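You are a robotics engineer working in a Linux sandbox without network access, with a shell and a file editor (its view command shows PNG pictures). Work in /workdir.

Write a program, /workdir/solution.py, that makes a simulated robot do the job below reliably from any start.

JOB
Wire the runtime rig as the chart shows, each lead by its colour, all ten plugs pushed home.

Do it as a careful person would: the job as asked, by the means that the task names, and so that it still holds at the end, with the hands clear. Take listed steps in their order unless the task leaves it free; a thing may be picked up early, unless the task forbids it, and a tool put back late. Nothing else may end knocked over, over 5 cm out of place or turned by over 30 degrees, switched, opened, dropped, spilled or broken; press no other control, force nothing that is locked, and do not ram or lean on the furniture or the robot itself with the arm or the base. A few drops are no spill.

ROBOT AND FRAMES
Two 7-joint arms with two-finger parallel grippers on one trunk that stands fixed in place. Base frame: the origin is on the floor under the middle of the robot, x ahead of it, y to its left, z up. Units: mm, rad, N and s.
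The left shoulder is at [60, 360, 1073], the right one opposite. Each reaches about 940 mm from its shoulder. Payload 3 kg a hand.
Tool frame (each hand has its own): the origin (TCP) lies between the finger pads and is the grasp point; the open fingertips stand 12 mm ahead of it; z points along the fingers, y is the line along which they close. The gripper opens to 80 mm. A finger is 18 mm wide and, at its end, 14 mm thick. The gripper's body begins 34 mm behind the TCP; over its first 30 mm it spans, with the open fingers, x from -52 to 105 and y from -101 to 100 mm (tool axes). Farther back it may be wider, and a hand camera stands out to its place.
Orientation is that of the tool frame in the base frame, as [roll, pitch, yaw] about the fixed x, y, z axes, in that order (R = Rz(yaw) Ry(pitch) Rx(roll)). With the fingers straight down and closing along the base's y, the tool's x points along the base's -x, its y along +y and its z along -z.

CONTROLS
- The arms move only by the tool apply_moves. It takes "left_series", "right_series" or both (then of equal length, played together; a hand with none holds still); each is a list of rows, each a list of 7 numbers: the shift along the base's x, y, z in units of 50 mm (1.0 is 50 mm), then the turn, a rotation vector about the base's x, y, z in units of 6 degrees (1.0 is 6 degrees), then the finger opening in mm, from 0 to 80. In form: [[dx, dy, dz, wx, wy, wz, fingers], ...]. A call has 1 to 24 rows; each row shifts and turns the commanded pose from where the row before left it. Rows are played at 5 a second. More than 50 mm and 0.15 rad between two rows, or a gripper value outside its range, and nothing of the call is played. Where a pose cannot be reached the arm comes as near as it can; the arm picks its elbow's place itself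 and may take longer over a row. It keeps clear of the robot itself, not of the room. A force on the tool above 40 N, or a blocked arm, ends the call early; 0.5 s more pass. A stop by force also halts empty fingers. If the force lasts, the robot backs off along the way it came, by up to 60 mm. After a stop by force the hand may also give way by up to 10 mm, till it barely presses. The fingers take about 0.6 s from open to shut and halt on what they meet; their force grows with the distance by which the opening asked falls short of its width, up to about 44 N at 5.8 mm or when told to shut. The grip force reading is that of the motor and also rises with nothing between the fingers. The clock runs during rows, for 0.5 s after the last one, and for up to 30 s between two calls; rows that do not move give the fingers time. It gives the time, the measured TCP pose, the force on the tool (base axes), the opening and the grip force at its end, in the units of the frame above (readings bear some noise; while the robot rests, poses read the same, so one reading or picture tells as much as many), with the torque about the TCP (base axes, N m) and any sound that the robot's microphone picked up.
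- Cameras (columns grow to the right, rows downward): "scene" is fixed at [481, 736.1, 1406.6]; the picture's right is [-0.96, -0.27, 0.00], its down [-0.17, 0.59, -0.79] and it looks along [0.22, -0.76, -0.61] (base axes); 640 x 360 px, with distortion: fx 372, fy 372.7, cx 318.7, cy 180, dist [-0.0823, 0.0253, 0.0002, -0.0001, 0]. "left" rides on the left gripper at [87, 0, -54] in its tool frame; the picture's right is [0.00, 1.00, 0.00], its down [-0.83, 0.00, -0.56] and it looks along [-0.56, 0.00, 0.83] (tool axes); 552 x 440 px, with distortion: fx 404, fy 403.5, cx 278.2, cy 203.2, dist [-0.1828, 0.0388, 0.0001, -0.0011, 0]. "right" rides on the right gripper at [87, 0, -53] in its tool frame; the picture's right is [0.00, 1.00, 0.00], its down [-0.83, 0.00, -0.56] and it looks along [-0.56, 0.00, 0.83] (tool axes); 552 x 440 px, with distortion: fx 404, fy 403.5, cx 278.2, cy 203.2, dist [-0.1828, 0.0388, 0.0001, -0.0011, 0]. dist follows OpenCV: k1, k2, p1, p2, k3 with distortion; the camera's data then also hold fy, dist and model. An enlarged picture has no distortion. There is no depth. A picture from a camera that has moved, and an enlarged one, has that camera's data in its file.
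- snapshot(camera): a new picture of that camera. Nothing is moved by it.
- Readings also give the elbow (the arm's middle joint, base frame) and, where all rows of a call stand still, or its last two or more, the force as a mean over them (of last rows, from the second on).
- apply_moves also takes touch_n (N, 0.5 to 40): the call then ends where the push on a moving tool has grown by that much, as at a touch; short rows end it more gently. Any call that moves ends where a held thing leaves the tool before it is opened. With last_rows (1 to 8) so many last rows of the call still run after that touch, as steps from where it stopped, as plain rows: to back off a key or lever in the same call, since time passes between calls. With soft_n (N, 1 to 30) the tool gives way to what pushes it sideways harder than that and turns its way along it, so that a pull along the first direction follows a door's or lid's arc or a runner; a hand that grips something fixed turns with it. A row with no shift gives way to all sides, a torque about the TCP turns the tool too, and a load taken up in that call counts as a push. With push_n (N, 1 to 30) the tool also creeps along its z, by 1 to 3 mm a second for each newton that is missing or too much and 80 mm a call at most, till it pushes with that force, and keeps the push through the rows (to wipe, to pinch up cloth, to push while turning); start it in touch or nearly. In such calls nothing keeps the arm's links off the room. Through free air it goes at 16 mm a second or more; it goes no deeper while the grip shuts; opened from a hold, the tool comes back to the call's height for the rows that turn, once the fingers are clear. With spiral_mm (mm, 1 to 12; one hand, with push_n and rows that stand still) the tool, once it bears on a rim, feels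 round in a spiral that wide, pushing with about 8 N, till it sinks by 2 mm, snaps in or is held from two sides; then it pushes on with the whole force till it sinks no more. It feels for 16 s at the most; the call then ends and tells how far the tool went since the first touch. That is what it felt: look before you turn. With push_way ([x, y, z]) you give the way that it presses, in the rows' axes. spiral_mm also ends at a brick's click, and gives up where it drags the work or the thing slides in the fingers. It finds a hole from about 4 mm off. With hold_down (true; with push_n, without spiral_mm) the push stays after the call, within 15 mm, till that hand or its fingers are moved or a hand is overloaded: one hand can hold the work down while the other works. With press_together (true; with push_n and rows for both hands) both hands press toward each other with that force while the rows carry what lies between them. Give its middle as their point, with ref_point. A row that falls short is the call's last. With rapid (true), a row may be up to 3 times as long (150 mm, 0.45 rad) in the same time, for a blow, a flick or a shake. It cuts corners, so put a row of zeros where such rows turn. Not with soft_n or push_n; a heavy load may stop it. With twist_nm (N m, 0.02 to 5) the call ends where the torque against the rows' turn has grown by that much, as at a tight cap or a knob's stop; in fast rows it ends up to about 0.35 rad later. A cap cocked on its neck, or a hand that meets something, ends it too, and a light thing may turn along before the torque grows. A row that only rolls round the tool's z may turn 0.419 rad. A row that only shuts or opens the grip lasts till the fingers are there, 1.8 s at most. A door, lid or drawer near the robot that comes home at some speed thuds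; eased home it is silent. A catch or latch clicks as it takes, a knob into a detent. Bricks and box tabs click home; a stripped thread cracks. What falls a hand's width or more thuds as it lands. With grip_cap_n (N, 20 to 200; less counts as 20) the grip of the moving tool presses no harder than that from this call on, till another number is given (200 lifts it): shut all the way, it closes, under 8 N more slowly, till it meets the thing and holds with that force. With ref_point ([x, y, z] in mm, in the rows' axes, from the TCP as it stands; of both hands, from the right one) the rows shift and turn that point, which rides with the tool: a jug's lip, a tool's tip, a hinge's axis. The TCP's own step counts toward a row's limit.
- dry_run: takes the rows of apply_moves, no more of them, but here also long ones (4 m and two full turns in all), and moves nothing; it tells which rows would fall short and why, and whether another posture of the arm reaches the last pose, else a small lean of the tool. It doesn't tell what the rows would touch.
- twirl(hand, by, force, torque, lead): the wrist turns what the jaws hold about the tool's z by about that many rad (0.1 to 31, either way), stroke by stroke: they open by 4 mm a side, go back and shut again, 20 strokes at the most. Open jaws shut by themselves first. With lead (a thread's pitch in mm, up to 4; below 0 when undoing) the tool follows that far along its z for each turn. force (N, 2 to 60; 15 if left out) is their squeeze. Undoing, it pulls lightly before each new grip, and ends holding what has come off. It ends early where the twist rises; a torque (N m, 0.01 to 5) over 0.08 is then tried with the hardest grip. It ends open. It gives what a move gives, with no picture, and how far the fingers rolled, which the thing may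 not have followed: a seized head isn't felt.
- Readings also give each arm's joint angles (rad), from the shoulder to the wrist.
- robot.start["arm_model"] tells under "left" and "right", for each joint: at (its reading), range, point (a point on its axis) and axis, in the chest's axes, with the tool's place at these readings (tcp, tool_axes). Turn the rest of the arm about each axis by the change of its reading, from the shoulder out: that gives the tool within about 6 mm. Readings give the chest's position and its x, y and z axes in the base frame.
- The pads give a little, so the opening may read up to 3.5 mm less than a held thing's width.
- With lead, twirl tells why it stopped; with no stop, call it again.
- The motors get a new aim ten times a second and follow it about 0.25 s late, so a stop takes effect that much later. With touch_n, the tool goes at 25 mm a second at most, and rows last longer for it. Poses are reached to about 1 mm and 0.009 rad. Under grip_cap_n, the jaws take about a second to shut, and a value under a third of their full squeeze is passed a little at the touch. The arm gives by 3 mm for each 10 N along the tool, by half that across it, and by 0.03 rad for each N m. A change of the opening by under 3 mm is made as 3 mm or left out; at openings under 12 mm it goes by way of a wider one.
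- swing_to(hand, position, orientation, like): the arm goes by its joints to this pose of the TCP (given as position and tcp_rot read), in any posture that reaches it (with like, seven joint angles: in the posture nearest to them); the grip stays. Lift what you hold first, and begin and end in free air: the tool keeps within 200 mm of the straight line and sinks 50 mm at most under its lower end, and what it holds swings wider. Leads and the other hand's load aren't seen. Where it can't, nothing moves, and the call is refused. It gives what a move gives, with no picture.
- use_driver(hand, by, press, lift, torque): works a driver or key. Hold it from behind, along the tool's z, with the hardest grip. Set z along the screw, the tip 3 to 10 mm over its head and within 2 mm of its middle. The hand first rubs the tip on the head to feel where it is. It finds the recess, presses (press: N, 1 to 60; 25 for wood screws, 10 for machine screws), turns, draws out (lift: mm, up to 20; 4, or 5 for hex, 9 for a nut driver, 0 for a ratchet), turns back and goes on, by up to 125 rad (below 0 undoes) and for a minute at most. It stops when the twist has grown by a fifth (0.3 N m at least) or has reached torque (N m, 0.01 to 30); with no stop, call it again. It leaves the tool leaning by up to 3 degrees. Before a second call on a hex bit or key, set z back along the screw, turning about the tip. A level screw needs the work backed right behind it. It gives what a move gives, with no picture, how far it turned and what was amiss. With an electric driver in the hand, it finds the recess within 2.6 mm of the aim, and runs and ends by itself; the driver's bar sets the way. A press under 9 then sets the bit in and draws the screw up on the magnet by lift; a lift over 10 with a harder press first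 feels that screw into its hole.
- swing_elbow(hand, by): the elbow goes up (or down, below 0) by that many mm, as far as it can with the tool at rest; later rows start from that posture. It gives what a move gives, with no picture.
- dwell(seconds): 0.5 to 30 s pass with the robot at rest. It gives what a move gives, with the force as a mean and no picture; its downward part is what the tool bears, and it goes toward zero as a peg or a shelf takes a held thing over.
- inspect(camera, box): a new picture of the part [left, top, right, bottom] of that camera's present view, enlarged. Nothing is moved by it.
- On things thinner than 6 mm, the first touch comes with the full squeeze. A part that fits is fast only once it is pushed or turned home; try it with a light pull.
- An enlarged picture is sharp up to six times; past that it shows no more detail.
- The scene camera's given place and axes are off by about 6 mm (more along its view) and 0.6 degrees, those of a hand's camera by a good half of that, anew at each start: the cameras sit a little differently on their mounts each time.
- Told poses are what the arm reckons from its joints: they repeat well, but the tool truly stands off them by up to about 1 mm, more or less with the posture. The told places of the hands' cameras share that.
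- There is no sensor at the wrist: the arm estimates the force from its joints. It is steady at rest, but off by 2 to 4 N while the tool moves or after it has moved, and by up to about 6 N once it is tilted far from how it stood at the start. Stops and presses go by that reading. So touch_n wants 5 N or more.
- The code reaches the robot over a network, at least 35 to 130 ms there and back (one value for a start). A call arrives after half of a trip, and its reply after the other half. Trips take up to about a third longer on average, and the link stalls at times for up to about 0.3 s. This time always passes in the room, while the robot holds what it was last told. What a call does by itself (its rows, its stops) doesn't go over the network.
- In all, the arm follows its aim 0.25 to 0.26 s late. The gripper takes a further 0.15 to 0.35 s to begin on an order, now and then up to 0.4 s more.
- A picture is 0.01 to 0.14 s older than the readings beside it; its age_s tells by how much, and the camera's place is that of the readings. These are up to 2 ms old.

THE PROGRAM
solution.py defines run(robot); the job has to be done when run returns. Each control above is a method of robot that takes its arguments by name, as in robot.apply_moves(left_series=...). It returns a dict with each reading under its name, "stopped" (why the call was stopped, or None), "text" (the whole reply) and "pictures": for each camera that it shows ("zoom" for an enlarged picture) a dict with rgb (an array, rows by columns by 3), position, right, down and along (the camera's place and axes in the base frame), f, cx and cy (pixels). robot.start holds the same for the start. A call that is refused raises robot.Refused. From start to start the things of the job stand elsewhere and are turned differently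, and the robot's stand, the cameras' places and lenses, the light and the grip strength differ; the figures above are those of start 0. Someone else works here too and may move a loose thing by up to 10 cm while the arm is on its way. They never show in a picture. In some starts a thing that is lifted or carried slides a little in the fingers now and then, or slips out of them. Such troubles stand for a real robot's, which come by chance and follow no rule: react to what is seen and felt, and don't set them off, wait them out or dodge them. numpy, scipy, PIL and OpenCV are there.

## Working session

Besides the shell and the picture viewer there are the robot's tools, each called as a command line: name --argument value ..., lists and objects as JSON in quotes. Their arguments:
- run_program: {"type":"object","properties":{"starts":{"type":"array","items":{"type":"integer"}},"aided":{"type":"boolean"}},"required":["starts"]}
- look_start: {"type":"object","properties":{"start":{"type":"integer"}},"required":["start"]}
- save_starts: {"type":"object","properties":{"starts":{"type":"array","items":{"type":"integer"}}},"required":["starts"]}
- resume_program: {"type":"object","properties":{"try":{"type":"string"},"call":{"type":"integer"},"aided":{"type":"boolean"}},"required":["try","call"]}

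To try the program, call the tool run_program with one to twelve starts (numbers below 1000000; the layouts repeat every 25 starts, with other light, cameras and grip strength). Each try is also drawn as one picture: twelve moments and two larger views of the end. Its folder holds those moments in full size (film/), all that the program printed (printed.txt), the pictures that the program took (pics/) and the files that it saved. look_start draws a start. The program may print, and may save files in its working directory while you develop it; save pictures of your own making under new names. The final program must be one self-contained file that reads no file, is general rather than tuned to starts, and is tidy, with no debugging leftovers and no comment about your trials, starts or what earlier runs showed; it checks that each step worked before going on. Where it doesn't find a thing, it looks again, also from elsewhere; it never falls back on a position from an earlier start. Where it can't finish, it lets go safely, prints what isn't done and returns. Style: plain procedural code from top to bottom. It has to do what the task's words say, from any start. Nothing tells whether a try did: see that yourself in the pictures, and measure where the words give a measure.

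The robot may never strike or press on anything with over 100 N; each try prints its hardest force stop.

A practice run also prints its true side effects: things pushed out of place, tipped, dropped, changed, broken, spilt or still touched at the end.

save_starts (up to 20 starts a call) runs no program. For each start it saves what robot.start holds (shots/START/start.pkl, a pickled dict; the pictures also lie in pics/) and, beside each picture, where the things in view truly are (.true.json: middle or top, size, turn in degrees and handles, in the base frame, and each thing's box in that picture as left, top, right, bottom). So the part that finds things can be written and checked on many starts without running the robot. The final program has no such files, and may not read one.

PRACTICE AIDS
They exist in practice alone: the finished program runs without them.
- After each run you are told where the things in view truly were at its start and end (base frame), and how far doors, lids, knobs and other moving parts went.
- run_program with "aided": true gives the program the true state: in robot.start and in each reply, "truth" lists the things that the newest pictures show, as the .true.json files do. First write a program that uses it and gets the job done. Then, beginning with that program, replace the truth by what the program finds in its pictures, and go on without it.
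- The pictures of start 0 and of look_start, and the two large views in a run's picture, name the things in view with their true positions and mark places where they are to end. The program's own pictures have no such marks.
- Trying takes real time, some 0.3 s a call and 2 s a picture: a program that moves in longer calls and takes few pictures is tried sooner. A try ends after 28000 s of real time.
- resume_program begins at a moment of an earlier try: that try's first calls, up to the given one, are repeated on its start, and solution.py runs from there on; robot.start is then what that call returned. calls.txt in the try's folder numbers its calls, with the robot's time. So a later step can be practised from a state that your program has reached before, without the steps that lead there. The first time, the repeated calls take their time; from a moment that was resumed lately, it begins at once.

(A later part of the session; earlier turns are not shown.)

```bash
cd /workdir && cat src/f_grip*
```

```text
# ---------------------------------------------------------------- taking a plug
# A grip has a hand, the plug's pose, the fingers' tilt, how far behind the plug's shoulder the TCP lies
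# (back), the hand's turn against the plug (skew), the opening on the way down and a cost.
# A grip on the cable reckons with the pose that the plug would have if the cable ran straight.

def grip_height(tilt):
    """The TCP's height at which the fingertips just clear the bench."""
    return TABLE_Z + 1.2 + 12 * np.cos(tilt) + 9 * np.sin(tilt)


def half_turn(grip):
    """Pi for a grip with the hand the other way round, so that the pin points at its back; else 0."""
    return np.pi * (abs(grip["skew"]) > 2)


def grasp_pose(pose, grip):
    place = np.r_[pose[:2], grip_height(grip["tilt"]) + grip.get("rise", 0)] + heading(pose[2]) * (BODY / 2 - grip["back"])
    return place, grip_axes(pose[2] + grip["skew"], grip["tilt"])


def expected_shoulder(colour, grip):
    """Where the held plug's shoulder should lie from the TCP: ahead, to the left, up."""
    return np.array([grip["back"], 0, TABLE_Z + PLUGS[colour][0] + 0.2 - grip.get("height", grip_height(grip["tilt"]))])


def home_pose(point, yaw, grip, shoulder):
    """The tool's pose that puts the held plug's shoulder on a socket."""
    frame = turn(UP, yaw) @ turn([1, 0, 0], grip["roll"])
    return point - frame @ shoulder, grip_axes(yaw, grip["tilt"], grip["roll"])


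def hand_gap(cell, pos, rot, opening, rises=(0,)):
    points = pos + hand_points(opening) @ rot.T
    return clearance(cell, np.vstack([points + UP * rise for rise in rises]))


def covered_area(plug, points, colours=WIRING):
    """How many of these points, a square millimetre each, show leads of these colours.

    The plug itself does not count, nor its shadow as black, nor the shine on its pin as white.
    """
    bench = plug["bench"]
    along, across, _ = np.moveaxis((points - np.r_[plug["pose"][:2], 0]) @ turn(UP, plug["pose"][2]), -1, 0)
    _, pin_radius, pin = PLUGS[plug["colour"]]
    in_pin = np.minimum(pin_radius - abs(across), pin / 2 - abs(along - (BODY + pin) / 2))
    inside = np.maximum(plug_outline(plug["colour"], along, across), in_pin)
    own = dict(black=inside > -3, white=in_pin > -2)
    own[plug["colour"]] = inside + 0.35 * np.maximum(-along - BODY / 2 - 6, 0) > (-3 if plug["colour"] in own else -1.5)
    return sum((map_values(bench, bench["crisp " + colour], points) * np.logical_not(own.get(colour)) for colour in colours),
               np.zeros(along.shape))


def clutter(plug, grip):
    """The area of other things where the fingertips come down and, counting more, between them."""
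    reach, half = 5 if grip["tilt"] > 0.2 else 10, grip["opening"] / 2
    along, across = np.arange(-reach, reach + 1.0), np.arange(-half - 15, half + 15.5)
    place = np.r_[grasp_pose(plug["pose"], grip)[0][:2], plug["pose"][2] + grip["skew"]]
    area = covered_area(plug, plug_grid(place, along + 2 * (grip["tilt"] > 0.2), across))
    return float(area.sum(axis=1) @ np.where(abs(across) < half, 1.6, 1.0))


def overhang(cell, plug, grip, across):
    """The area of plugged leads under the fingers' whole length, for each of these places across them."""
    place = np.r_[grasp_pose(plug["pose"], grip)[0][:2], plug["pose"][2] + grip["skew"]]
    along = np.arange(-10 - 25 * np.tan(grip["tilt"]), 10)
    return covered_area(plug, plug_grid(place, along, across), set(cell["plugged"].values())).sum(axis=1)


def overhung(cell, plug, grip):
    """Whether a plugged lead may hang where the open fingers would catch it."""
    return overhang(cell, plug, grip, np.arange(-grip["opening"] / 2 - 8, grip["opening"] / 2 + 8)).sum() > 20


def repeat_cost(cell, grip):
    """A cost for each time that a grip at this place, or one of this kind nearby, has been tried before."""
    place, count = grasp_pose(grip["pose"], grip)[0][:2], 0
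    for miss in cell["misses"]:
        if (miss["back"] > BODY + BOOT) == (grip["back"] > BODY + BOOT) and ("rise" in miss) == ("rise" in grip):
            gap = np.linalg.norm(miss["place"] - place)
            count += int(gap < 12) + int(gap < 45 and miss["tilt"] == grip["tilt"] and half_turn(miss) == half_turn(grip))
    return 4.5 * count


def leans_back(cell, yaw, tilt):
    """Whether a hand turned and tilted like this has its wrist on the robot's side of the instruments."""
    return tilt == 0 or abs(wrap(yaw - rig_yaw(cell))) < 1.6


def grasp_options(cell, plug, tilt, back, skews):
    """The ways to take a plug with this tilt and at this place along it, with their costs."""
    options = []
    for skew in np.radians(skews):
        if not leans_back(cell, plug["pose"][2] + skew, tilt):
            continue
        slant = abs(np.arctan(np.tan(skew)))
        width = 2 * PLUGS[plug["colour"]][0]
        least = (width + 18 * np.sin(slant)) / np.cos(slant) + 6.5
        for more in (0, 6, 15):
            grip = dict(pose=plug["pose"], tilt=tilt, back=back, skew=skew, opening=least + more,
                        thickness=(width - 3 if back < BODY else 0.5, width + 0.5))
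            pos, rot = grasp_pose(plug["pose"], grip)
            gap = hand_gap(cell, pos, rot, grip["opening"], (0, 20))
            if gap > 4:
                cost = 8 * slant + 0.05 * abs(more - 6) + 0.4 * max(0, 12 - gap) + 0.08 * clutter(plug, grip)
                cost += OVERHANG_COST * overhung(cell, plug, grip) + repeat_cost(cell, grip)
                options.append(dict(grip, cost=cost))
    return options


def with_hands(options, hands, y):
    """The options for each of these hands, the cheapest first; the far hand costs more."""
    far = {"left": max(0, -y) / 40, "right": max(0, y) / 40}
    return sorted((dict(option, hand=hand, cost=option["cost"] + far[hand]) for option in options for hand in hands),
                  key=lambda option: option["cost"])


def can_grasp(cell, hand, pos, rot, *onward):
    """Whether the arm can come down to a pose from above, and go on from there by these shifts."""
    return reachable(cell, hand, rot, pos + UP * HOVER, pos, *[pos + shift for shift in onward])


def best_roll(cell, colour, socket, tilt, back):
    """The hand's roll about the plug that keeps it off its neighbours at a socket: (cost, roll)."""
    point, yaw = socket_place(cell, socket), cell["boxes"][socket[0]][2]
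    fits = []
    for roll in np.radians((0, 7, -7, 14, -14)):
        grip = dict(tilt=tilt, back=back, roll=roll)
        gap = hand_gap(cell, *home_pose(point, yaw, grip, expected_shoulder(colour, grip)), 20)
        fits.append((6 * abs(roll) + max(0, 5 - gap) + 99 * (gap < 1.5), roll))
    return min(fits)


def plan_grip(cell, plug, socket, hands=HANDS):
    """The best grip that both takes the plug from the bench and fits at the socket, or None."""
    point, yaw = socket_place(cell, socket), cell["boxes"][socket[0]][2]
    options = []
    for tilt, back in [(t, b) for t in np.radians((44, 38, 32)) for b in (23, 26, 20)]:
        cost, roll = best_roll(cell, plug["colour"], socket, tilt, back)
        cost += 8 * (TILT - tilt) + 0.15 * abs(back - 23)
        if cost < 50:
            options += [dict(grip, roll=roll, cost=grip["cost"] + cost)
                        for grip in grasp_options(cell, plug, tilt, back, (0, 10, -10, 20, -20, 32, -32))]
    refused = set()
    for grip in with_hands(options, hands, (point[1] + plug["pose"][1]) / 2):
        hand, key = grip["hand"], (grip["hand"], grip["tilt"], grip["skew"])
        if key not in refused and key[:2] not in refused:
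            home, rot = home_pose(point, yaw, grip, expected_shoulder(plug["colour"], grip))
            before = home - heading(yaw) * (PLUGS[plug["colour"]][2] + STAND_OFF)
            if not reachable(cell, hand, rot, np.r_[before[:2], CARRY_Z], before, home):
                refused.add(key[:2])
            elif can_grasp(cell, hand, *grasp_pose(plug["pose"], grip)):
                return grip
            refused.add(key)
    return None


def in_lane(cell, pose, sockets):
    """Whether a plug lies where the plug and the cable in one of these sockets hang over it."""
    for socket in sockets:
        grasp = np.r_[pose[:2], SOCKET_Z] - heading(pose[2]) * 8
        depth, aside, _ = (socket_place(cell, socket) - grasp) @ turn(UP, cell["boxes"][socket[0]][2])
        if depth < LANE[0] and abs(aside) < LANE[1]:
            return True
    return False


def depth_of(cell, place):
    """How far a place lies in front of the nearest instrument."""
    pose = min(cell["boxes"].values(), key=lambda box: abs(box[1] - place[1]))
    return (pose[:2] - place[:2]) @ heading(pose[2])[:2]


def crossed(cell, plug, pose):
    """Whether another lead that is plugged in runs over a plug at this pose, or close by it."""
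    others = set(cell["plugged"].values()) - {plug["colour"]}
    return covered_area(plug, plug_grid(pose, np.arange(-40.0, 8), np.arange(-19.0, 20)), others).sum() > 20


def rest_cost(cell, plug, pose):
    """How ill a place suits a plug that is to be taken from there again."""
    foreign = [socket for colour, pair in WIRING.items() for socket in pair
               if colour != plug["colour"] or socket in cell["plugged"]]
    grid = plug_grid(pose, np.arange(-25.0, 30), np.arange(-28.0, 29))
    area = covered_area(plug, grid).sum() + 0.2 * map_values(plug["bench"], plug["bench"]["doubt"], grid).sum()
    lanes = sum(in_lane(cell, pose + (0, off, 0), foreign) for off in (-6, 0, 6))
    return 0.01 * area + 8 * crossed(cell, plug, pose) + 2 * lanes


def cable_allows(cell, colour, pos, spare=0.0):
    """Whether a lead reaches from its plugged end, if any, to pos with some length to spare."""
    anchors = [socket_place(cell, socket) - heading(rig_yaw(cell)) * (BODY + BOOT)
               for socket in WIRING[colour] if socket in cell["plugged"]]
    return all(np.linalg.norm(pos - anchor) + spare < CABLE_REACH for anchor in anchors)


def free_spots(cell, plug, socket):
    """Places on the way to its socket to lay a plug down, the freest first: (cost, x, y)."""
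    yaw, point = rig_yaw(cell), socket_place(cell, socket)
    spots = []
    for depth, aside in [(d, a) for d in (70, 90, 110, 135) for a in range(-200, 201, 8)]:
        place = point + turn(UP, yaw) @ (-depth, aside, 0)
        way = np.linalg.norm(place[:2] - plug["pose"][:2])
        if way > 12 and cable_allows(cell, plug["colour"], place, 20) \
                and cell["boxes"]["logger"][1] - 110 < place[1] < cell["boxes"]["supply"][1] + 95:
            cost = rest_cost(cell, plug, np.r_[place[:2], yaw]) + 0.008 * abs(aside) + 0.025 * way + (depth > LANE[0])
            spots.append((cost, *place[:2]))
    return sorted(spots)


def plan_shift(cell, plug, spots, hands=HANDS):
    """A grip that only takes a plug to a free spot and turns it toward the instruments, or None."""
    skews = [skew + flip for skew in (0, 20, -20, 40, -40) for flip in (0, 180)]
    under = crossed(cell, plug, plug["pose"])
    options = [dict(grip, cost=grip["cost"] + 0.08 * abs(back - 15) + 0.5 * half_turn(grip) + 6 * under)
               for back in (15, 4, 26, 36) for tilt in np.radians((44, 22, 0))
               for grip in grasp_options(cell, plug, tilt, back, skews)]
    aims = sorted((cost + 5 * abs(off), x, y, rig_yaw(cell) + off) for cost, x, y in spots
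                  for off in np.radians((0, 30, -30, 60, -60, 90, -90)))[:400]
    best, tested = None, set()
    for grip in with_hands(options, hands, plug["pose"][1]):
        hand, key = grip["hand"], (grip["hand"], grip["tilt"], grip["skew"])
        if key in tested or not aims or (best is not None and grip["cost"] + aims[0][0] > best["cost"]):
            continue
        tested.add(key)
        if not can_grasp(cell, hand, *grasp_pose(plug["pose"], grip)):
            continue
        for cost, *aim in [aim for aim in aims if leans_back(cell, aim[3] + half_turn(grip), grip["tilt"])][:20]:
            if best is not None and grip["cost"] + cost >= best["cost"]:
                break
            pos, rot = grasp_pose(np.array(aim), dict(grip, skew=half_turn(grip)))
            if hand_gap(cell, pos, rot, OPENING, (0, 20)) > 6 and can_grasp(cell, hand, pos, rot):
                best = dict(grip, cost=grip["cost"] + cost, aim=(pos, rot), spots=spots)
    return best


def tug_options(cell, plug):
    """Grips on the cable behind a plug, each with a pull that draws the plug along the cable's course."""
    course, options = plug["course"], []
    others = set(cell["plugged"].values()) - {plug["colour"]}
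    for count in range(4, len(course) + 1, 3):
        place, back = course[count - 1], BODY + BOOT + 5 * count
        straight = dict(plug, pose=place + heading(place[2]) * (back - BODY / 2))
        grips = [grip for tilt in np.radians((44, 22, 0))
                 for grip in grasp_options(cell, straight, tilt, back, (0, 20, -20, 40, -40, 180, 160, 200))]
        grips = sorted(grips, key=lambda grip: grip["cost"] + 3 * grip["tilt"])[:12]
        for yaw, length in [(place[2] + bend, length) for bend in (0, 0.5, -0.5) for length in (40, 60, 80, 105)]:
            path = course[:count] + [np.r_[place[:2], yaw] - heading(yaw) * step for step in range(5, length, 5)]
            end, pull = path[(length - 30) // 5], -heading(yaw) * length
            depth, askew = depth_of(cell, end), abs(wrap(end[2] - rig_yaw(cell)))
            swept = covered_area(plug, plug_grid(np.r_[place[:2], yaw], np.arange(-length - 15.0, 0), np.arange(-16.0, 17)), others)
            cost = 2 + 0.02 * (back + length) + 0.15 * max(0, 80 - depth, depth - 200) + 4 * max(0, askew - 0.5) \
                + rest_cost(cell, plug, end) + 0.02 * swept.sum()
            if cable_allows(cell, plug["colour"], np.r_[place[:2], TABLE_Z] + pull, 5 * count):
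                options += [dict(grip, pull=pull, cost=grip["cost"] + 3 * grip["tilt"] + cost) for grip in grips]
    return options


def rake_options(cell, plug):
    """Places behind a plug that lies crosswise near an instrument, from which shut fingers can rake it out."""
    options = []
    for yaw, tilt in [(rig_yaw(cell) + turned, tilt) for turned in (0, 0.3, -0.3) for tilt in np.radians((44, 33, 22))]:
        crosswise = abs(np.sin(plug["pose"][2] - yaw))
        if crosswise < 0.6 or depth_of(cell, plug["pose"]) > 110:
            continue
        for back, rise, ahead in ((36, 0, 12), (26, 0, 15), (15, 0, 15), (50, 0, 10), (26, 6, 7), (15, 6, 7), (22, 8, 2)):
            place = plug["pose"] + heading(plug["pose"][2]) * (BODY / 2 - back)
            pose = np.r_[(place + heading(yaw) * (ahead + 14 * np.sqrt(1 - crosswise ** 2)) / crosswise)[:2], yaw]
            grip = dict(pose=pose, tilt=tilt, back=BODY / 2, skew=0.0, rise=rise, opening=0.0, thickness=(-1, 1))
            pos, rot = grasp_pose(pose, grip)
            if hand_gap(cell, pos, rot, 0, (0, 20, 40)) > 2.5:
                area = covered_area(plug, plug_grid(pose, np.arange(-8.0, 13), np.arange(-16.0, 17))).sum()
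                cost = 7 + 0.08 * (area + abs(back - 30)) + 0.3 * rise + 3 * (abs(yaw - rig_yaw(cell)) + TILT - tilt)
                cost += OVERHANG_COST * overhung(cell, plug, grip) + repeat_cost(cell, grip)
                options.append(dict(grip, pull=-heading(yaw) * 65, cost=cost))
    return options


def plan_drag(cell, plug):
    """A grip that tugs or rakes a plug along the bench to a better place, or None."""
    refused = set()
    for grip in with_hands(tug_options(cell, plug) + rake_options(cell, plug), HANDS, plug["pose"][1]):
        key = (grip["hand"], grip["tilt"], round(grip["pose"][2] + grip["skew"], 1))
        pos, rot = grasp_pose(grip["pose"], grip)
        if key not in refused and hand_gap(cell, pos + grip["pull"], rot, 20, (0, 20)) > 4:
            if can_grasp(cell, grip["hand"], pos, rot, grip["pull"], grip["pull"] + UP * HOVER):
                return grip
            refused.add(key)
    return None


def holds(cell, grip):
    """Whether the fingers stand as far apart as the part of the plug that they were to take is thick."""
    least, most = grip["thickness"]
    return least < cell["now"][grip["hand"] + "_gripper_width"] < most


def let_go(cell, hand):
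    """Open the fingers and draw them back and up."""
    opening = max(cell["now"][hand + "_gripper_width"] + 9, 20)
    set_fingers(cell, hand, opening)
    pos, rot = cell["aim"][hand]
    if pos[2] < CARRY_Z - 12:
        glide(cell, hand, pos + UP * 35 - rot[:, 2] * 25, rot, opening)


def look_closely(cell, plug, grip):
    """Bring the hand over a plug and find the plug again from there; None if it is not there."""
    hand = grip["hand"]
    pos, rot = grasp_pose(plug["pose"], dict(grip, back=4 if half_turn(grip) else max(grip["back"], 23)))
    if not make_room(cell, hand):
        return None
    wide = [opening for opening in (76, 56, 40) if hand_gap(cell, pos + UP * HOVER, rot, opening) > 6]
    set_fingers(cell, hand, max(wide + [grip["opening"]]))
    if not travel(cell, hand, pos + UP * HOVER, rot):
        return None
    view = look(cell, hand)
    found = find_plugs(bench_map(cell, view), plug["colour"])
    keep("close", view=view, colour=plug["colour"], cell=cell)  #D
    log("close", show(found), "true", true_plugs(plug["colour"]))  #D
    for other in found:
        if np.linalg.norm(other["pose"][:2] - plug["pose"][:2]) < 10 and abs(wrap(other["pose"][2] - plug["pose"][2])) < 0.3:
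            return other
    return None


def side_step(cell, plug, grip):
    """The shift from a plug at which shut fingers come down clear of cables, or None."""
    pos, rot = grasp_pose(plug["pose"], grip)
    left, across = heading(plug["pose"][2] + grip["skew"] + np.pi / 2), np.arange(-75.0, 76)
    areas = overhang(cell, plug, grip, across)
    steps = [(areas[abs(across - 1.15 * step) < 19].sum() + 0.3 * abs(step), step) for step in range(-44, 45, 4)
             if hand_gap(cell, pos + left * step + UP * 13, rot, 0, (0, 20, 40)) > 3]
    log("SWEEP", sorted(steps)[:3])  #D
    return left * min(steps)[1] if steps else None


def close_on(cell, plug, grip):
    """Lower the fingers round a plug, sweeping off any cable above it, and shut them; tells whether they got down."""
    hand, opening = grip["hand"], grip["opening"]
    pos, rot = grasp_pose(plug["pose"], grip)
    here, axes = tool_pose(cell, hand)
    if np.linalg.norm(pos + UP * HOVER - here) > 25 or Rotation.from_matrix(rot @ axes.T).magnitude() > 0.1 \
            or not can_follow(cell, hand, joints(cell, hand), rot, here, pos + UP * HOVER, pos):
        set_fingers(cell, hand, opening)
        if not make_room(cell, hand) or not travel(cell, hand, pos + UP * HOVER, rot):
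            return False
    aside = side_step(cell, plug, grip) if overhung(cell, plug, grip) else None
    if aside is None:
        glide(cell, hand, pos + UP * (HOVER - 5), rot, opening, rest=3)
        near = glide(cell, hand, pos + UP * 16, rot, opening, stride=12)
    else:
        glide(cell, hand, pos + aside + UP * (HOVER - 5), rot, 2, rest=4)
        near = glide(cell, hand, pos + aside + UP * 13, rot, 2, stride=5, touch_n=14) \
            and glide(cell, hand, pos + UP * 13, rot, 2, stride=5, touch_n=14)
        set_fingers(cell, hand, opening)
        keep("swept", view=look(cell, hand))  #D
        near = near and not overhung(cell, dict(plug, bench=bench_map(cell, look(cell, hand))), grip)
    if not near:
        log("not near", tool_pose(cell, hand)[0] - pos, cell["now"][hand + "_force"], cell["now"]["stopped"])  #D
        return False
    glide(cell, hand, pos, rot, opening, stride=5, touch_n=14)
    log("down", tool_pose(cell, hand)[0] - pos, cell["now"][hand + "_force"], bool(cell["now"]["stopped"]))  #D
    if tool_pose(cell, hand)[0][2] > pos[2] + 4.5:
        return False
    glide(cell, hand, pos, rot, opening)
    set_fingers(cell, hand, 0)
    grip["height"] = tool_pose(cell, hand)[0][2]
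    log("shut", cell["now"][hand + "_gripper_width"], cell["now"][hand + "_force"], round(grip["height"] - pos[2], 1))  #D
    return True


def lift(cell, hand, height):
    pos, rot = cell["aim"][hand]
    return glide(cell, hand, np.r_[pos[:2], height], rot, 0, stride=15)


def held_axes(rot, grip):
    """A held plug's axes: along its pin, to its left and up."""
    return rot @ grip_axes(0, grip["tilt"]).T @ turn(UP, half_turn(grip))


def snagged(view, colour, grip):
    """Whether another lead's cable lies across the held plug's body or pin."""
    pos, rot = view["tool"]
    frame, step = held_axes(rot, grip), 0.5
    shoulder = pos + frame @ (expected_shoulder(colour, grip) + UP * 2)
    along, across = np.arange(4 - BODY, PLUGS[colour][2], step), np.arange(-4.5, 4.6, step)
    patch, seen = sample(view, plane_grid(shoulder, frame[:, 0], frame[:, 1], along, across))
    beyond = np.cos(half_turn(grip)) * np.arange(22.0, 43) - grip["back"]
    around = sample(view, plane_grid(shoulder, frame[:, 0], frame[:, 1], beyond, np.arange(-22.0, 23)))[0]
    tint = np.log((patch + 2) / (np.median(around, axis=(0, 1)) + 2))
    hue = cv2.GaussianBlur(tint - tint.mean(-1, keepdims=True), (0, 0), 1.0)
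    gaps = {name: np.linalg.norm(hue - np.subtract(TINTS[name], np.mean(TINTS[name])).round(1), axis=-1) for name in WIRING}
    foreign = seen & (along < -4) & (np.min(list(gaps.values()), axis=0) < gaps[colour] - 0.2)
    area = step ** 2 * cv2.morphologyEx(foreign.astype(np.uint8), cv2.MORPH_OPEN, np.ones((4, 4)))[abs(across) < 2.6].sum()
    shares, spans = tint_shares(tint), []
    for other in set(WIRING) - {colour}:
        mask = cv2.morphologyEx((seen & (along > -6) & (shares[other] > 0.5)).astype(np.uint8), cv2.MORPH_OPEN, np.ones((3, 3)))
        spans += list(cv2.connectedComponentsWithStats(mask)[2][1:, cv2.CC_STAT_HEIGHT])
    log("foreign", area, spans)  #D
    return area > 8 or step * max(spans, default=0) > 7.9


def covered_length(plug, grip):
    """How far a gripped plug has to be drawn back to come out from under the cables that cross it."""
    place = np.r_[grasp_pose(plug["pose"], grip)[0][:2], plug["pose"][2] + grip["skew"] - half_turn(grip)]
    along = np.arange(8.0, grip["back"] + PLUGS[plug["colour"]][2] + 6)
    areas = covered_area(plug, plug_grid(place, along, np.arange(-9.0, 10))).sum(axis=0)
    return float(np.sum(np.cumsum(areas) > 10))


def draw_back(cell, grip, length):
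    """Slide the held plug backward along the bench."""
    hand = grip["hand"]
    pos, rot = cell["aim"][hand]
    goal = pos - held_axes(rot, grip)[:, 0] * (length + 6) + UP
    if length > 0 and hand_gap(cell, goal, rot, 20) > 3 and can_follow(cell, hand, joints(cell, hand), rot, pos, goal):
        log("DRAW", length)  #D
        glide(cell, hand, goal, rot, 0, stride=5, touch_n=10)


def take(cell, plug, grip, height):
    """Grip a plug and raise it; where that fails or snags a cable, leave it lying."""
    hand = grip["hand"]
    if not close_on(cell, plug, grip) or not holds(cell, grip):
        let_go(cell, hand)
        return False
    draw_back(cell, grip, covered_length(plug, grip))
    lifted = lift(cell, hand, height) and holds(cell, grip)
    keep("lifted", view=look(cell, hand), colour=plug["colour"], grip=grip)  #D
    if lifted and not snagged(look(cell, hand), plug["colour"], grip):
        return True
    lay_down(cell, grip, 20 * lifted)
    return False


def held_points(grip):
    """Points along a held plug, in the tool frame."""
    return np.array([(grip["back"] + ahead, 0, -14) for ahead in range(-18, 15, 8)]) @ held_axes(np.eye(3), grip).T


def lay_down(cell, grip, retreat=0):
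    """Lower the held plug to the bench, draw it back by retreat and let it go."""
    hand = grip["hand"]
    pos, rot = cell["aim"][hand]
    low = np.r_[pos[:2], grip_height(grip["tilt"]) + 1.5]
    if cell["now"][hand + "_gripper_width"] > 0.5:
        if pos[2] > low[2] + 20:
            glide(cell, hand, low + UP * 16, rot, 0, stride=12)
        glide(cell, hand, low, rot, 0, stride=5, touch_n=8)
        draw_back(cell, grip, retreat)
    let_go(cell, hand)
```

```bash
cd /workdir && cat src/d_plug*; ls runs | tail -30
```

```text
# ---------------------------------------------------------------- loose plugs
# A plug's pose is (x, y, yaw): the middle of its body and the way its pin points.

def hidden(cell, view, points):
    """Which points the fingers, the instruments or the plugs in them hide from a hand's camera."""
    blocks = [(origin, axes, np.array(low) - 1.5, np.array(high) + 1.5) for origin, axes, low, high in solids(cell)]
    half = view["opening"] / 2
    for side in (-1, 1):
        blocks += [(*view["tool"], (-10, side * (half + inner), near), (10, side * (half + outer), far))
                   for inner, outer, near, far in ((-1, 16, -7, 13), (2, 25, -17, -7), (6, 34, -28, -17))]
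    covered = np.zeros(points.shape[:-1], bool)
    for origin, axes, low, high in blocks:
        start, rays = (view["origin"] - origin) @ axes, (points - view["origin"]) @ axes + 1e-9
        crossings = (low - start) / rays, (high - start) / rays
        enter, leave = np.minimum(*crossings).max(axis=-1), np.maximum(*crossings).min(axis=-1)
        covered |= np.maximum(enter, 0) < np.minimum(leave, 1)
    return covered


def tint_shares(tint):
    """How much each pixel looks like each of the tints."""
    weights = {}
    for name, typical in TINTS.items():
        off = tint - np.array(typical, np.float32)
        brighter = off.mean(-1)
        colourful = np.ptp(typical) > 0.5
        distance = ((off - brighter[..., None]) ** 2).sum(-1) + (0.3 if colourful else 1.5) * brighter ** 2
        weights[name] = np.exp(-np.minimum(distance / 0.04, 60))
    total = sum(weights.values())
    return {name: weight / total for name, weight in weights.items()}


def tint_layers(cell, view, grid):
    """How much the points of a grid on the bench look like each tint, and which of them the picture shows.

    The "crisp" layers count white and black only at sharp edges, which patches of light and shadow lack.
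    """
    colours, seen = sample(view, grid)
    seen &= grid[..., 0] > max(pose[0] for pose in cell["boxes"].values()) - BENCH_DEPTH
    seen[seen] = ~hidden(cell, view, grid[seen])
    crisp = cv2.dilate(cv2.morphologyEx(np.log(colours.mean(-1) + 2), cv2.MORPH_GRADIENT, np.ones((3, 3))), np.ones((3, 3)))
    greyish = seen & (colours[..., 0] < 1.4 * colours[..., 2])
    usual = np.median(colours[greyish], axis=0) if greyish.any() else np.full(3, 128.0)
    colours[~seen] = usual
    near, wide = [cv2.medianBlur(colours.astype(np.uint8), size) + 2.0 for size in (45, 91)]
    tint = np.log((colours + 2) / np.where(near.mean(-1, keepdims=True) > 0.8 * wide.mean(-1, keepdims=True), near, 0.8 * wide))
    unusual = np.log(wide / (usual + 2))
    beyond = cv2.dilate(((np.ptp(unusual, axis=-1) > 0.25) | (unusual.mean(-1) < -0.6)).astype(np.uint8), np.ones((9, 9)))
    layers = dict(tint_shares(tint), doubt=0.12 * beyond)
    layers["black"] *= np.clip(tint.mean(-1) / TINTS["black"][0], 0, 1)
    sharpness = dict(white=np.clip(crisp / 0.1 - 1.4, 0, 1), black=np.clip(crisp / 0.2 - 1.6, 0, 1))
    layers.update({"crisp " + colour: layers[colour] * sharpness.get(colour, 1) for colour in WIRING})
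    return layers, seen


def bench_map(cell, *views):
    """The bench from above as layers of tints, a cell a millimetre; later views fill in what the first one misses."""
    reach = int(0.85 * (views[0]["origin"][2] - TABLE_Z))
    corner, steps = views[0]["origin"][:2].round() - reach, np.arange(2 * reach + 1)
    grid = plane_grid(np.r_[corner, TABLE_Z + 6], heading(0), heading(np.pi / 2), steps, steps)
    bench = dict(corner=corner, doubt=0.7)
    for view in reversed(views):
        layers, seen = tint_layers(cell, view, grid)
        bench.update({name: np.where(seen, layer, bench.get(name, 0)).astype(np.float32) for name, layer in layers.items()})
    return bench


def map_values(bench, layer, points):
    cells = (points[..., :2] - bench["corner"]).astype(np.float32)
    return cv2.remap(layer, cells[..., 0], cells[..., 1], cv2.INTER_LINEAR)


def plug_outline(colour, along, across):
    """How far inside a plug's outline these places lie, reckoned from the middle of its body."""
    behind = -BODY / 2 - along
    body = np.minimum(BODY / 2 - abs(along), PLUGS[colour][0] - abs(across))
    tail = np.minimum(np.interp(behind, (0, BOOT), (3.7, 2.2)) - abs(across), BODY / 2 - along)
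    return np.maximum(body, tail)


def plug_weights(colour, along, across):
    """Weights that sum a tint's layer to 1 over a plug, and to less over anything longer or thinner."""
    depth = plug_outline(colour, along, across)
    weights = np.clip(2 * depth, -1, 1) * (depth > -4) * (along > -BODY / 2 - BOOT - 8)
    weights *= np.where((abs(along) > BODY / 2) & (depth < 0) & (abs(across) > 2), 2.5, 1.0)
    weights *= np.where((abs(across) < 2) & (depth > 0), 0.5, 1.0)
    return (weights / weights[weights > 0].sum()).astype(np.float32)


def plug_grid(pose, along, across):
    return plane_grid(np.r_[pose[:2], 0], heading(pose[2]), heading(pose[2] + np.pi / 2), along, across)


def distinct(plugs):
    """The plugs, the clearest first, without those that repeat a clearer one."""
    kept = []
    for plug in sorted(plugs, key=lambda found: -found["likeness"]):
        offsets = [(plug["pose"] - other["pose"]) @ turn(UP, other["pose"][2])[:, :2] for other in kept]
        if all(np.linalg.norm(offset / (25, 9)) > 1 for offset in offsets):
            kept.append(plug)
    return kept


def cable_course(bench, colour, pose):
    """Poses along the cable behind a plug, 5 mm apart, each turned toward the plug."""
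    place, yaw = pose[:2] - heading(pose[2])[:2] * (BODY / 2 + BOOT), pose[2]
    bends, course, covered = np.radians(np.arange(-36, 37, 3)), [], 0
    while len(course) < 28 and covered < 5:
        ways = np.stack([np.cos(yaw + bends), np.sin(yaw + bends)], axis=1)
        support = map_values(bench, bench["crisp " + colour], place - ways[:, None] * np.arange(2.0, 13)[:, None]).mean(axis=1)
        support = np.convolve(support, np.ones(5) / 5, "same")
        best = np.argmax(support - 0.1 * abs(bends))
        covered = covered + 1 if support[best] < 0.25 else 0
        place, yaw = place - 5 * ways[best], yaw + bends[best]
        course.append(np.r_[place, yaw])
    return course[:len(course) - covered]


def fit_plug(bench, colour, layers, guess):
    """The plug that fits best near a guessed pose; the layers speak for and against it, as does a missing cable."""
    along, across = np.arange(-36, 20, 0.5), np.arange(-10, 10.1, 0.5)
    weights, scale = plug_weights(colour, *np.meshgrid(along, across)), np.array([1, 1, 0.05])

    def unlikeness(trial):
        points = plug_grid(trial * scale, along, across)
        return -(weights * np.where(weights > 0, *[map_values(bench, layer, points) for layer in layers])).sum()

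    fit = minimize(unlikeness, guess / scale, method="Nelder-Mead",
                   options=dict(initial_simplex=guess / scale + np.eye(4, 3), xatol=0.1, fatol=1e-3))
    pose = np.r_[fit.x[:2], wrap(fit.x[2] * scale[2])]
    course = cable_course(bench, colour, pose)
    return dict(colour=colour, pose=pose, bench=bench, course=course, likeness=-fit.fun - 0.05 * max(0, 4 - len(course)))


def find_plugs(bench, colour, wanted=2):
    """The loose plugs of a colour, the clearest first; the search ends with the wanted number of clear ones."""
    others = sum(bench[name] for name in WIRING if name not in (colour, "black"))
    cables = cv2.morphologyEx(others, cv2.MORPH_TOPHAT, cv2.getStructuringElement(cv2.MORPH_ELLIPSE, (9, 9)))
    thick = cv2.morphologyEx(bench[colour], cv2.MORPH_OPEN, cv2.getStructuringElement(cv2.MORPH_ELLIPSE, (7, 7)))
    layers = bench[colour] + 0.7 * cables, np.maximum(bench[colour] + thick, bench["doubt"]) / 2
    coarse = [cv2.blur(layer, (3, 3))[::2, ::2] for layer in layers]
    x, y = np.meshgrid(np.arange(-38.0, 39), np.arange(-38.0, 39))
    yaws, scores = np.radians(np.arange(0, 360, 12)), []
    for yaw in yaws:
        weights = plug_weights(colour, x * np.cos(yaw) + y * np.sin(yaw), y * np.cos(yaw) - x * np.sin(yaw))
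        weights = 4 * cv2.blur(weights, (2, 2))[::2, ::2]
        scores.append(cv2.filter2D(coarse[0], -1, weights.clip(0)) + cv2.filter2D(coarse[1], -1, weights.clip(None, 0)))
    best, best_yaw = np.max(scores, axis=0), yaws[np.argmax(scores, axis=0)]
    plugs = []
    for _ in range(8):
        row, column = np.unravel_index(np.argmax(best), best.shape)
        if best[row, column] < 0.65 * PLUG_LIKENESS or sum(plug["likeness"] > CLEAR_LIKENESS for plug in plugs) == wanted:
            break
        ridges = cv2.connectedComponents(cv2.dilate((best > 0.8 * best[row, column]).astype(np.uint8), np.ones((7, 7))))[1]
        best[ridges == ridges[row, column]] = 0
        guess = np.r_[bench["corner"] + (2 * column, 2 * row), best_yaw[row, column]]
        reverse, plug = sorted((fit_plug(bench, colour, layers, guess + UP * flip) for flip in (0, np.pi)),
                               key=lambda found: found["likeness"])
        if plug["likeness"] > max(PLUG_LIKENESS, reverse["likeness"] + 0.08):
            longer = fit_plug(bench, colour, layers, plug["pose"] + heading(plug["pose"][2]) * 12)
            plugs = distinct(plugs + [max(plug, longer, key=lambda found: found["likeness"])])
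    return plugs


018_start24
018_start7
019_start19
020_start1
020_start10
020_start11
020_start12
020_start13
020_start19
020_start21
020_start22
020_start4
020_start6
020_start8
020_start9
021_start26
021_start27
021_start29
021_start31
021_start32
021_start33
021_start35
021_start36
021_start38
021_start43
021_start45
021_start46
022_start33
023_start0
023_start3
```

```bash
cd /workdir && python3 ev.py '021*' | cut -c1-220; cat t44.py; cat lg.sh rg.sh; cat foot/x2.py
```

```text
021:26 r r b b y Ry~(253) Sy @py w w g Rg~(459) Sg g p*pp
021:27 Sb r r b <b y Ty(236) <y Sg w X(339) X(351) X(363) X(375) X(387) Tw(402) <w g Rg~(498) g 
021:29 Sb Sb r r b b y y w w g Rg~(432) Tg(447) Tg(462) * Tg(493) Tg(508) *X(527) *X(546) *X(565) Sg g 
021:31 Sb Sb r <r b b Sw y y w w Tg(400) <g Tg(450) Tg(465) g 
021:32 r r b b y py w w g g 
021:33 r r b b y y w Tw(310) *X(331) w Tg*(384) Tg(400) <g Tg(454) Tg(469) *?X(475) *?X(481) *?X(487) Sg*?X(492) Sg*?X(497) * Tg(523) *?X(529) * *?X(537) * Sg#<X(559) * Sg#<X(581) Sg#<X(601) Sg#<X(621) Sg#<X(641) Sg#<X(6
021:35 Sb r r b Tb(193) <b y y Sg w *X(379) *X(399) * *?X(404) *?X(409) *?X(414) Sw*?X(429) Sw w g Tg(561) Tg(576) g 
021:36 Sb Sb Sb r r b Tb(235) Tb(250) <b y y w w Tg(448) <g Tg(499) g 
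021:38 * Sb Sb Sb r r b b y y Sg w w g Tg(435) Tg(450) g 
021:43 r r b <b y y Sg w w g Rg~(384) #<X(404) ~X(421) #<X(443) Rg(458) g 
021:45 Sb Sb Sb r r @b Tb(202) b y y w w g g 
021:46 r r b * b y y w w ~X(365) g ~X(416) Tg(431) Tg(446) g 
import re,sys,numpy as np
np.set_printoptions(precision=1,suppress=True)
for run in sys.argv[1:]:
    P=[];out=''
    def flush():
        global P,out
        if P:
            out+=' {'+' '.join(f'{p[0]:.0f}:{p[1]:.0f}' for p in P[2::3]+P[-1:])+f' load {P[-1][3]:.0f},{P[-1][4]:.0f} off {P[-1][6]:.1f},{P[-1][7]:.1f}'+(' SNAP' if snap else '')+'}'
        P=[]
    for l in open(f'/workdir/runs/{run}/log.txt'):
        if '  push' in l: P.append([float(x) for x in re.findall(r'-?\d+\.\d*',l.split('push')[1])]); snap='] True' in l; continue
        flush()
        if '] socket (' in l or 'PLUGGED' in l or 'MISS' in l:
            if out: print(out[:420])
            out=l[:l.index(']')+1]+re.search(r", '([^']+)'\)",l)[1] if '] socket (' in l else ''
        elif 'BIAS' in l: out+=l.split('BIAS')[1].strip().replace('0. ','',1)
        elif 'seated' in l and 'PRESS' in out: out+=' seat'+l.split(')')[1].rstrip()
        elif 'PRESS' in l: out+=' PRESS'
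        elif 'PULL' in l: out+=' PULL'
        elif 'pop' in l: out+=' pop'
#!/bin/bash
# lg.sh RUN : condensed log
grep -E "MISS|DRAG|DRAW|SNAG|SHIFT|SWEEP|BACKED|NO ENTRY|boot|MISSING|LOST|!!|not near|travel|PLUGGED|PRESS|BOX S|spiral|foreign [1-9]|foreign.*19" runs/$1/log.txt | sed -E "s/'thickness': \([^)]*\), //; s/'//g" | cut -c1-${2:-170}
#!/bin/bash
# rg.sh RUN FROM TO [width]: log lines of these calls
awk -v a=$2 -v b=$3 '{n=substr($1,2)+0} n>=a && n<=b' runs/$1/log.txt | grep -v checkpoint | sed -E "s/'thickness': \([^)]*\), //; s/'//g; s/False//g" | cut -c1-${4:-150}

def _bias():
    n = sum(k["tag"] == "socket" for k in _D["kept"]); r = np.random.default_rng(n + int(abs(_D["trace"][20]["left_position"][1]) if "left_position" in _D["trace"][20] else 0))
    a, d = r.uniform(0, 6.28), r.uniform(1.6, 3.2)
    b = np.array([0, 0.75 * d * np.cos(a), d * np.sin(a)])
    if _D.get("lastn") != n: _D["lastn"] = n; log("BIAS", b)
    return b
_D["bias"] = _bias
_insert, _seen = insert, set()
def insert(cell, colour, socket, grip):
    out = _insert(cell, colour, socket, grip)
    if out == "home" and socket not in _seen and socket[1] in ("IN +", "LED", "CH 2"):
        _seen.add(socket); return "stuck"
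    return out
```

```bash
cd /workdir && grep -l "PRESS" runs/0{18,19,20,21,22}*/log.txt | while read f; do echo $f; grep -n -A0 "PRESS\|RIM\|SPIRAL\|spiral" $f | cut -c1-150; done
```

```text
runs/018_start23/log.txt
297:[393] PRESS ('supply', 'OUT +')
runs/018_start7/log.txt
224:[308] PRESS ('logger', 'CH 2')
--
320:[433] PRESS ('sphere', 'LUX')
--
339:[455] PRESS ('sphere', 'LUX')
--
362:[483] PRESS ('sphere', 'LUX')
runs/020_start10/log.txt
130:[193]   spiral [ 3.2 2.2 -5.2] 
--
145:[208] PRESS ('supply', 'OUT -')
runs/020_start21/log.txt
277:[385] PRESS ('logger', 'CH 1')
runs/020_start6/log.txt
317:[499]   spiral [ 8.3 1.4 -6.3] 
--
327:[509] PRESS ('sphere', 'LUX')
runs/021_start26/log.txt
192:[302]   spiral [ 6. -3.6 4.1] 
--
200:[310] PRESS ('driver', 'LED OUT')
--
345:[521] PRESS ('driver', 'LED OUT')
--
377:[553] PRESS ('driver', 'LED OUT')
--
407:[584] PRESS ('driver', 'LED OUT')
runs/021_start32/log.txt
162:[253] PRESS ('sphere', 'LED')
```

```bash
cd /workdir && ./rg.sh 021_start26 282 335 170; ./rg.sh 020_start6 485 525 170
```

```text
[282] close [[596.3, -114.2, -33.1, 81.7]] true [[600, -115, 746, -32, 0], [727, -163, 782, -1, 0]]
[282] replan {tilt: 0.56, back: 20.0, skew: 0.0, opening: 24.5, cost: 2.17, roll: 0.0, hand: right}
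[285] down [-0.4 -0.3 0.4] [0.0, -0.4, 0.1] 
[287] shut 11.0 [0.1, -0.5, 0.1] 0.6
[290] foreign 0.0 [np.int32(4)]
[293] foreign 0.0 [np.int32(3)]
[294] shoulder [ 19.6  0. -10.5] [20.7 0.1 -6.4] true [([ 23.7,  0.1, -10.6,  0.6,  0. ])]
[294] socket (driver, LED OUT) [735.4 -85.8 782. ] [737.6 -31.8 -2.4] [([738. , -31.9, -2. ])] force [0.0, -3.1, -1.0]
[297]   push -3.2 F 1.0 [-1. -0.4 0.6] [-3.2 0.4 0.8]  
[298]   push -1.8 F 3.7 [-3.7 -0.8 1.6] [-1.8 0.5 1. ]  
[299]   push -1.0 F 6.8 [-6.9 -1.6 2. ] [-1.  0.5 1. ]  
[300]   push -0.1 F 9.8 [-9.9 -1.5 -0.3] [-0.1 0.6 0.9]  
[301]   push 0.7 F 13.0 [-13.1 -2.7  1.2] [0.7 0.4 0.7]  
[302]   spiral [ 6. -3.6 4.1] 
[303]   push 7.3 F 13.8 [-13.9 -2.7  0.3] [ 7.2 -3.9 3.6]  
[304]   push 9.0 F 14.2 [-14.3 -2.4 -0.4] [ 8.8 -4.7 3.6]  
[305]   push 9.5 F 18.3 [-18.5 -4.5  0. ] [ 9.3 -4.7 3.1]  
[306]   push 9.6 F 22.6 [-22.8 -4.1  0.8] [ 9.4 -4.7 3.1]  
[307]   push 9.7 F 25.3 [-25.5 -5.3  1.4] [ 9.5 -4.6 3. ]  
[308]   push 11.6 F 26.5 [-26.7 -4.6  1.5] [11.4 -4.5 3.4]  
[310] left [2.1, -2.9, -2.1]
[310] PRESS (driver, LED OUT)
[313] seated (driver, LED OUT) 0.84 0.3 -3.8
[316] boot 2.1 [-0.6, -2.6, -0.2]
[317]   push 0.2 F 3.6 [-3.6 0. -0.1] [0.2 0.5 0.2]  
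[318]   push 0.4 F 8.4 [-8.4 0.3 0.2] [0.5 1. 0.1]  
[319]   push 0.6 F 10.9 [-10.9  0.6 -0.3] [ 0.7 0.9 -0.2]  
[320]   push 1.6 F 13.6 [-13.5  1.7 -1.5] [ 1.6 0.2 -0.6]  
[321]   push 1.8 F 16.3 [-16.3  1.  -1.6] [ 1.8 0.3 -1. ]  
[322]   push 2.4 F 21.5 [-21.5  0.9 -2.6] [ 2.4 0.3 -1. ]  
[323]   push 2.7 F 22.9 [-22.9  0.2 -3.2] [ 2.8 0.8 -1. ]  
[324]   push 3.2 F 23.8 [-23.8  1.4 -4.4] [ 3.2 0.7 -0.5]  
[325]   push 3.4 F 26.9 [-26.8  1.8 -4.7] [ 3.4 0.4 -0.4]  
[326]   push 3.7 F 30.1 [-30.1  1.4 -4.4] [ 3.7 0.3 -0.6]  
[327]   push 3.9 F 31.4 [-31.4  0.9 -5.3] [ 3.9 0.4 -0.6]  
[328]   push 4.3 F 34.4 [-34.4  1.  -5.3] [ 4.3 0.4 -0.7]  
[329]   push 5.0 F 36.8 [-36.8  0.9 -6.2] [ 5.  0.1 -0.7]  
[332] PLUGGED yellow (driver, LED OUT) 529.6
[486] shut 9.8 [-2.7, -0.5, 0.0] 0.0
[489] foreign 0.0 [np.int32(4)]
[492] foreign 0.0 []
[493] shoulder [ 23.2  0.3 -10.5] [24.3 0.4 -2.1] true [([25.6, -1. , -5.2, -2.3, 8. ])]
[493] socket (sphere, LUX) [ 790.4 -115.4 782. ] [ 790.4 -115.4  -0.5] [([ 790., -117.,  0.])] force [-1.7, -0.5, -0.7]
[496]   push -2.3 F -0.2 [ 0.2 0. -0.3] [-2.3 0.2 0.2]  
[497]   push -1.8 F 3.2 [-3.2 -1.6 0.6] [-1.8 0.3 0.2]  
[498]   push -1.8 F 9.4 [-9.4 -2.9 0.8] [-1.8 0.4 0.2]  
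[499]   spiral [ 8.3 1.4 -6.3] 
[500]   push 8.5 F 10.7 [-10.7 -4.6 -0.9] [ 8.5 1.4 -6.5]  
[501]   push 10.2 F 11.2 [-11.2 -5.2 -1.9] [10.2 1.5 -7.9]  
[502]   push 11.7 F 12.7 [-12.7 -3.6 -4.2] [11.7 1.3 -8.9]  
[503]   push 12.9 F 13.6 [-13.6 -3.9 -5.2] [12.9 1.5 -9.6]  
[504]   push 14.8 F 15.0 [-15.  -4.8 -7.2] [ 14.8  1.4 -10.6]  
[505]   push 16.4 F 16.3 [-16.3 -3.5 -6.4] [ 16.4  1.3 -11.3]  
[506]   push 17.8 F 17.9 [-17.9 -4.1 -6.7] [ 17.8  1.2 -11.7]  
[507]   push 20.7 F 15.8 [-15.8 -3.6 -7.7] [ 20.7  1.5 -11.8]  
[509] left [-0.8, -1.1, 0.8]
[509] PRESS (sphere, LUX)
[512] seated (sphere, LUX) 0.63 -2.2 -6.0
[515] boot 0.0 [-1.2, 0.6, 0.2]
[516]   push 2.0 F 0.6 [-0.6 -1. -0.3] [ 2. -0.3 -0.4]  
[517]   push 4.0 F 0.4 [-0.4 -1.8 -0.8] [ 4.  0.5 -0.1]  
[518]   push 6.1 F 0.9 [-0.9 -2.2 -0.6] [6.1 0.2 0. ]  
[519]   push 7.9 F 0.9 [-0.9 -2.3 -0.1] [ 7.9 -0.4 -0.2]  
[520]   push 10.1 F 0.5 [-0.5 -1.2 -0.7] [10.1 -0.5 -0.2]  
[521]   push 12.2 F 0.2 [-0.2 -2.2 -0.4] [12.2 0.1 -0.3]  
[522]   push 14.4 F 0.1 [-0.1 -1. -1. ] [14.3 -0.9 0.1]  
[523]   push 16.1 F 0.7 [-0.7 -1.3 -1.8] [16.1 0.2 -0.2]  
[524]   push 18.5 F 1.1 [-1.1 -2. -2.2] [18.5 -0.2 0.3]  
[525]   push 19.9 F 0.7 [-0.7 -1.6 -1.6] [19.9 -0.7 -0.2]  
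```

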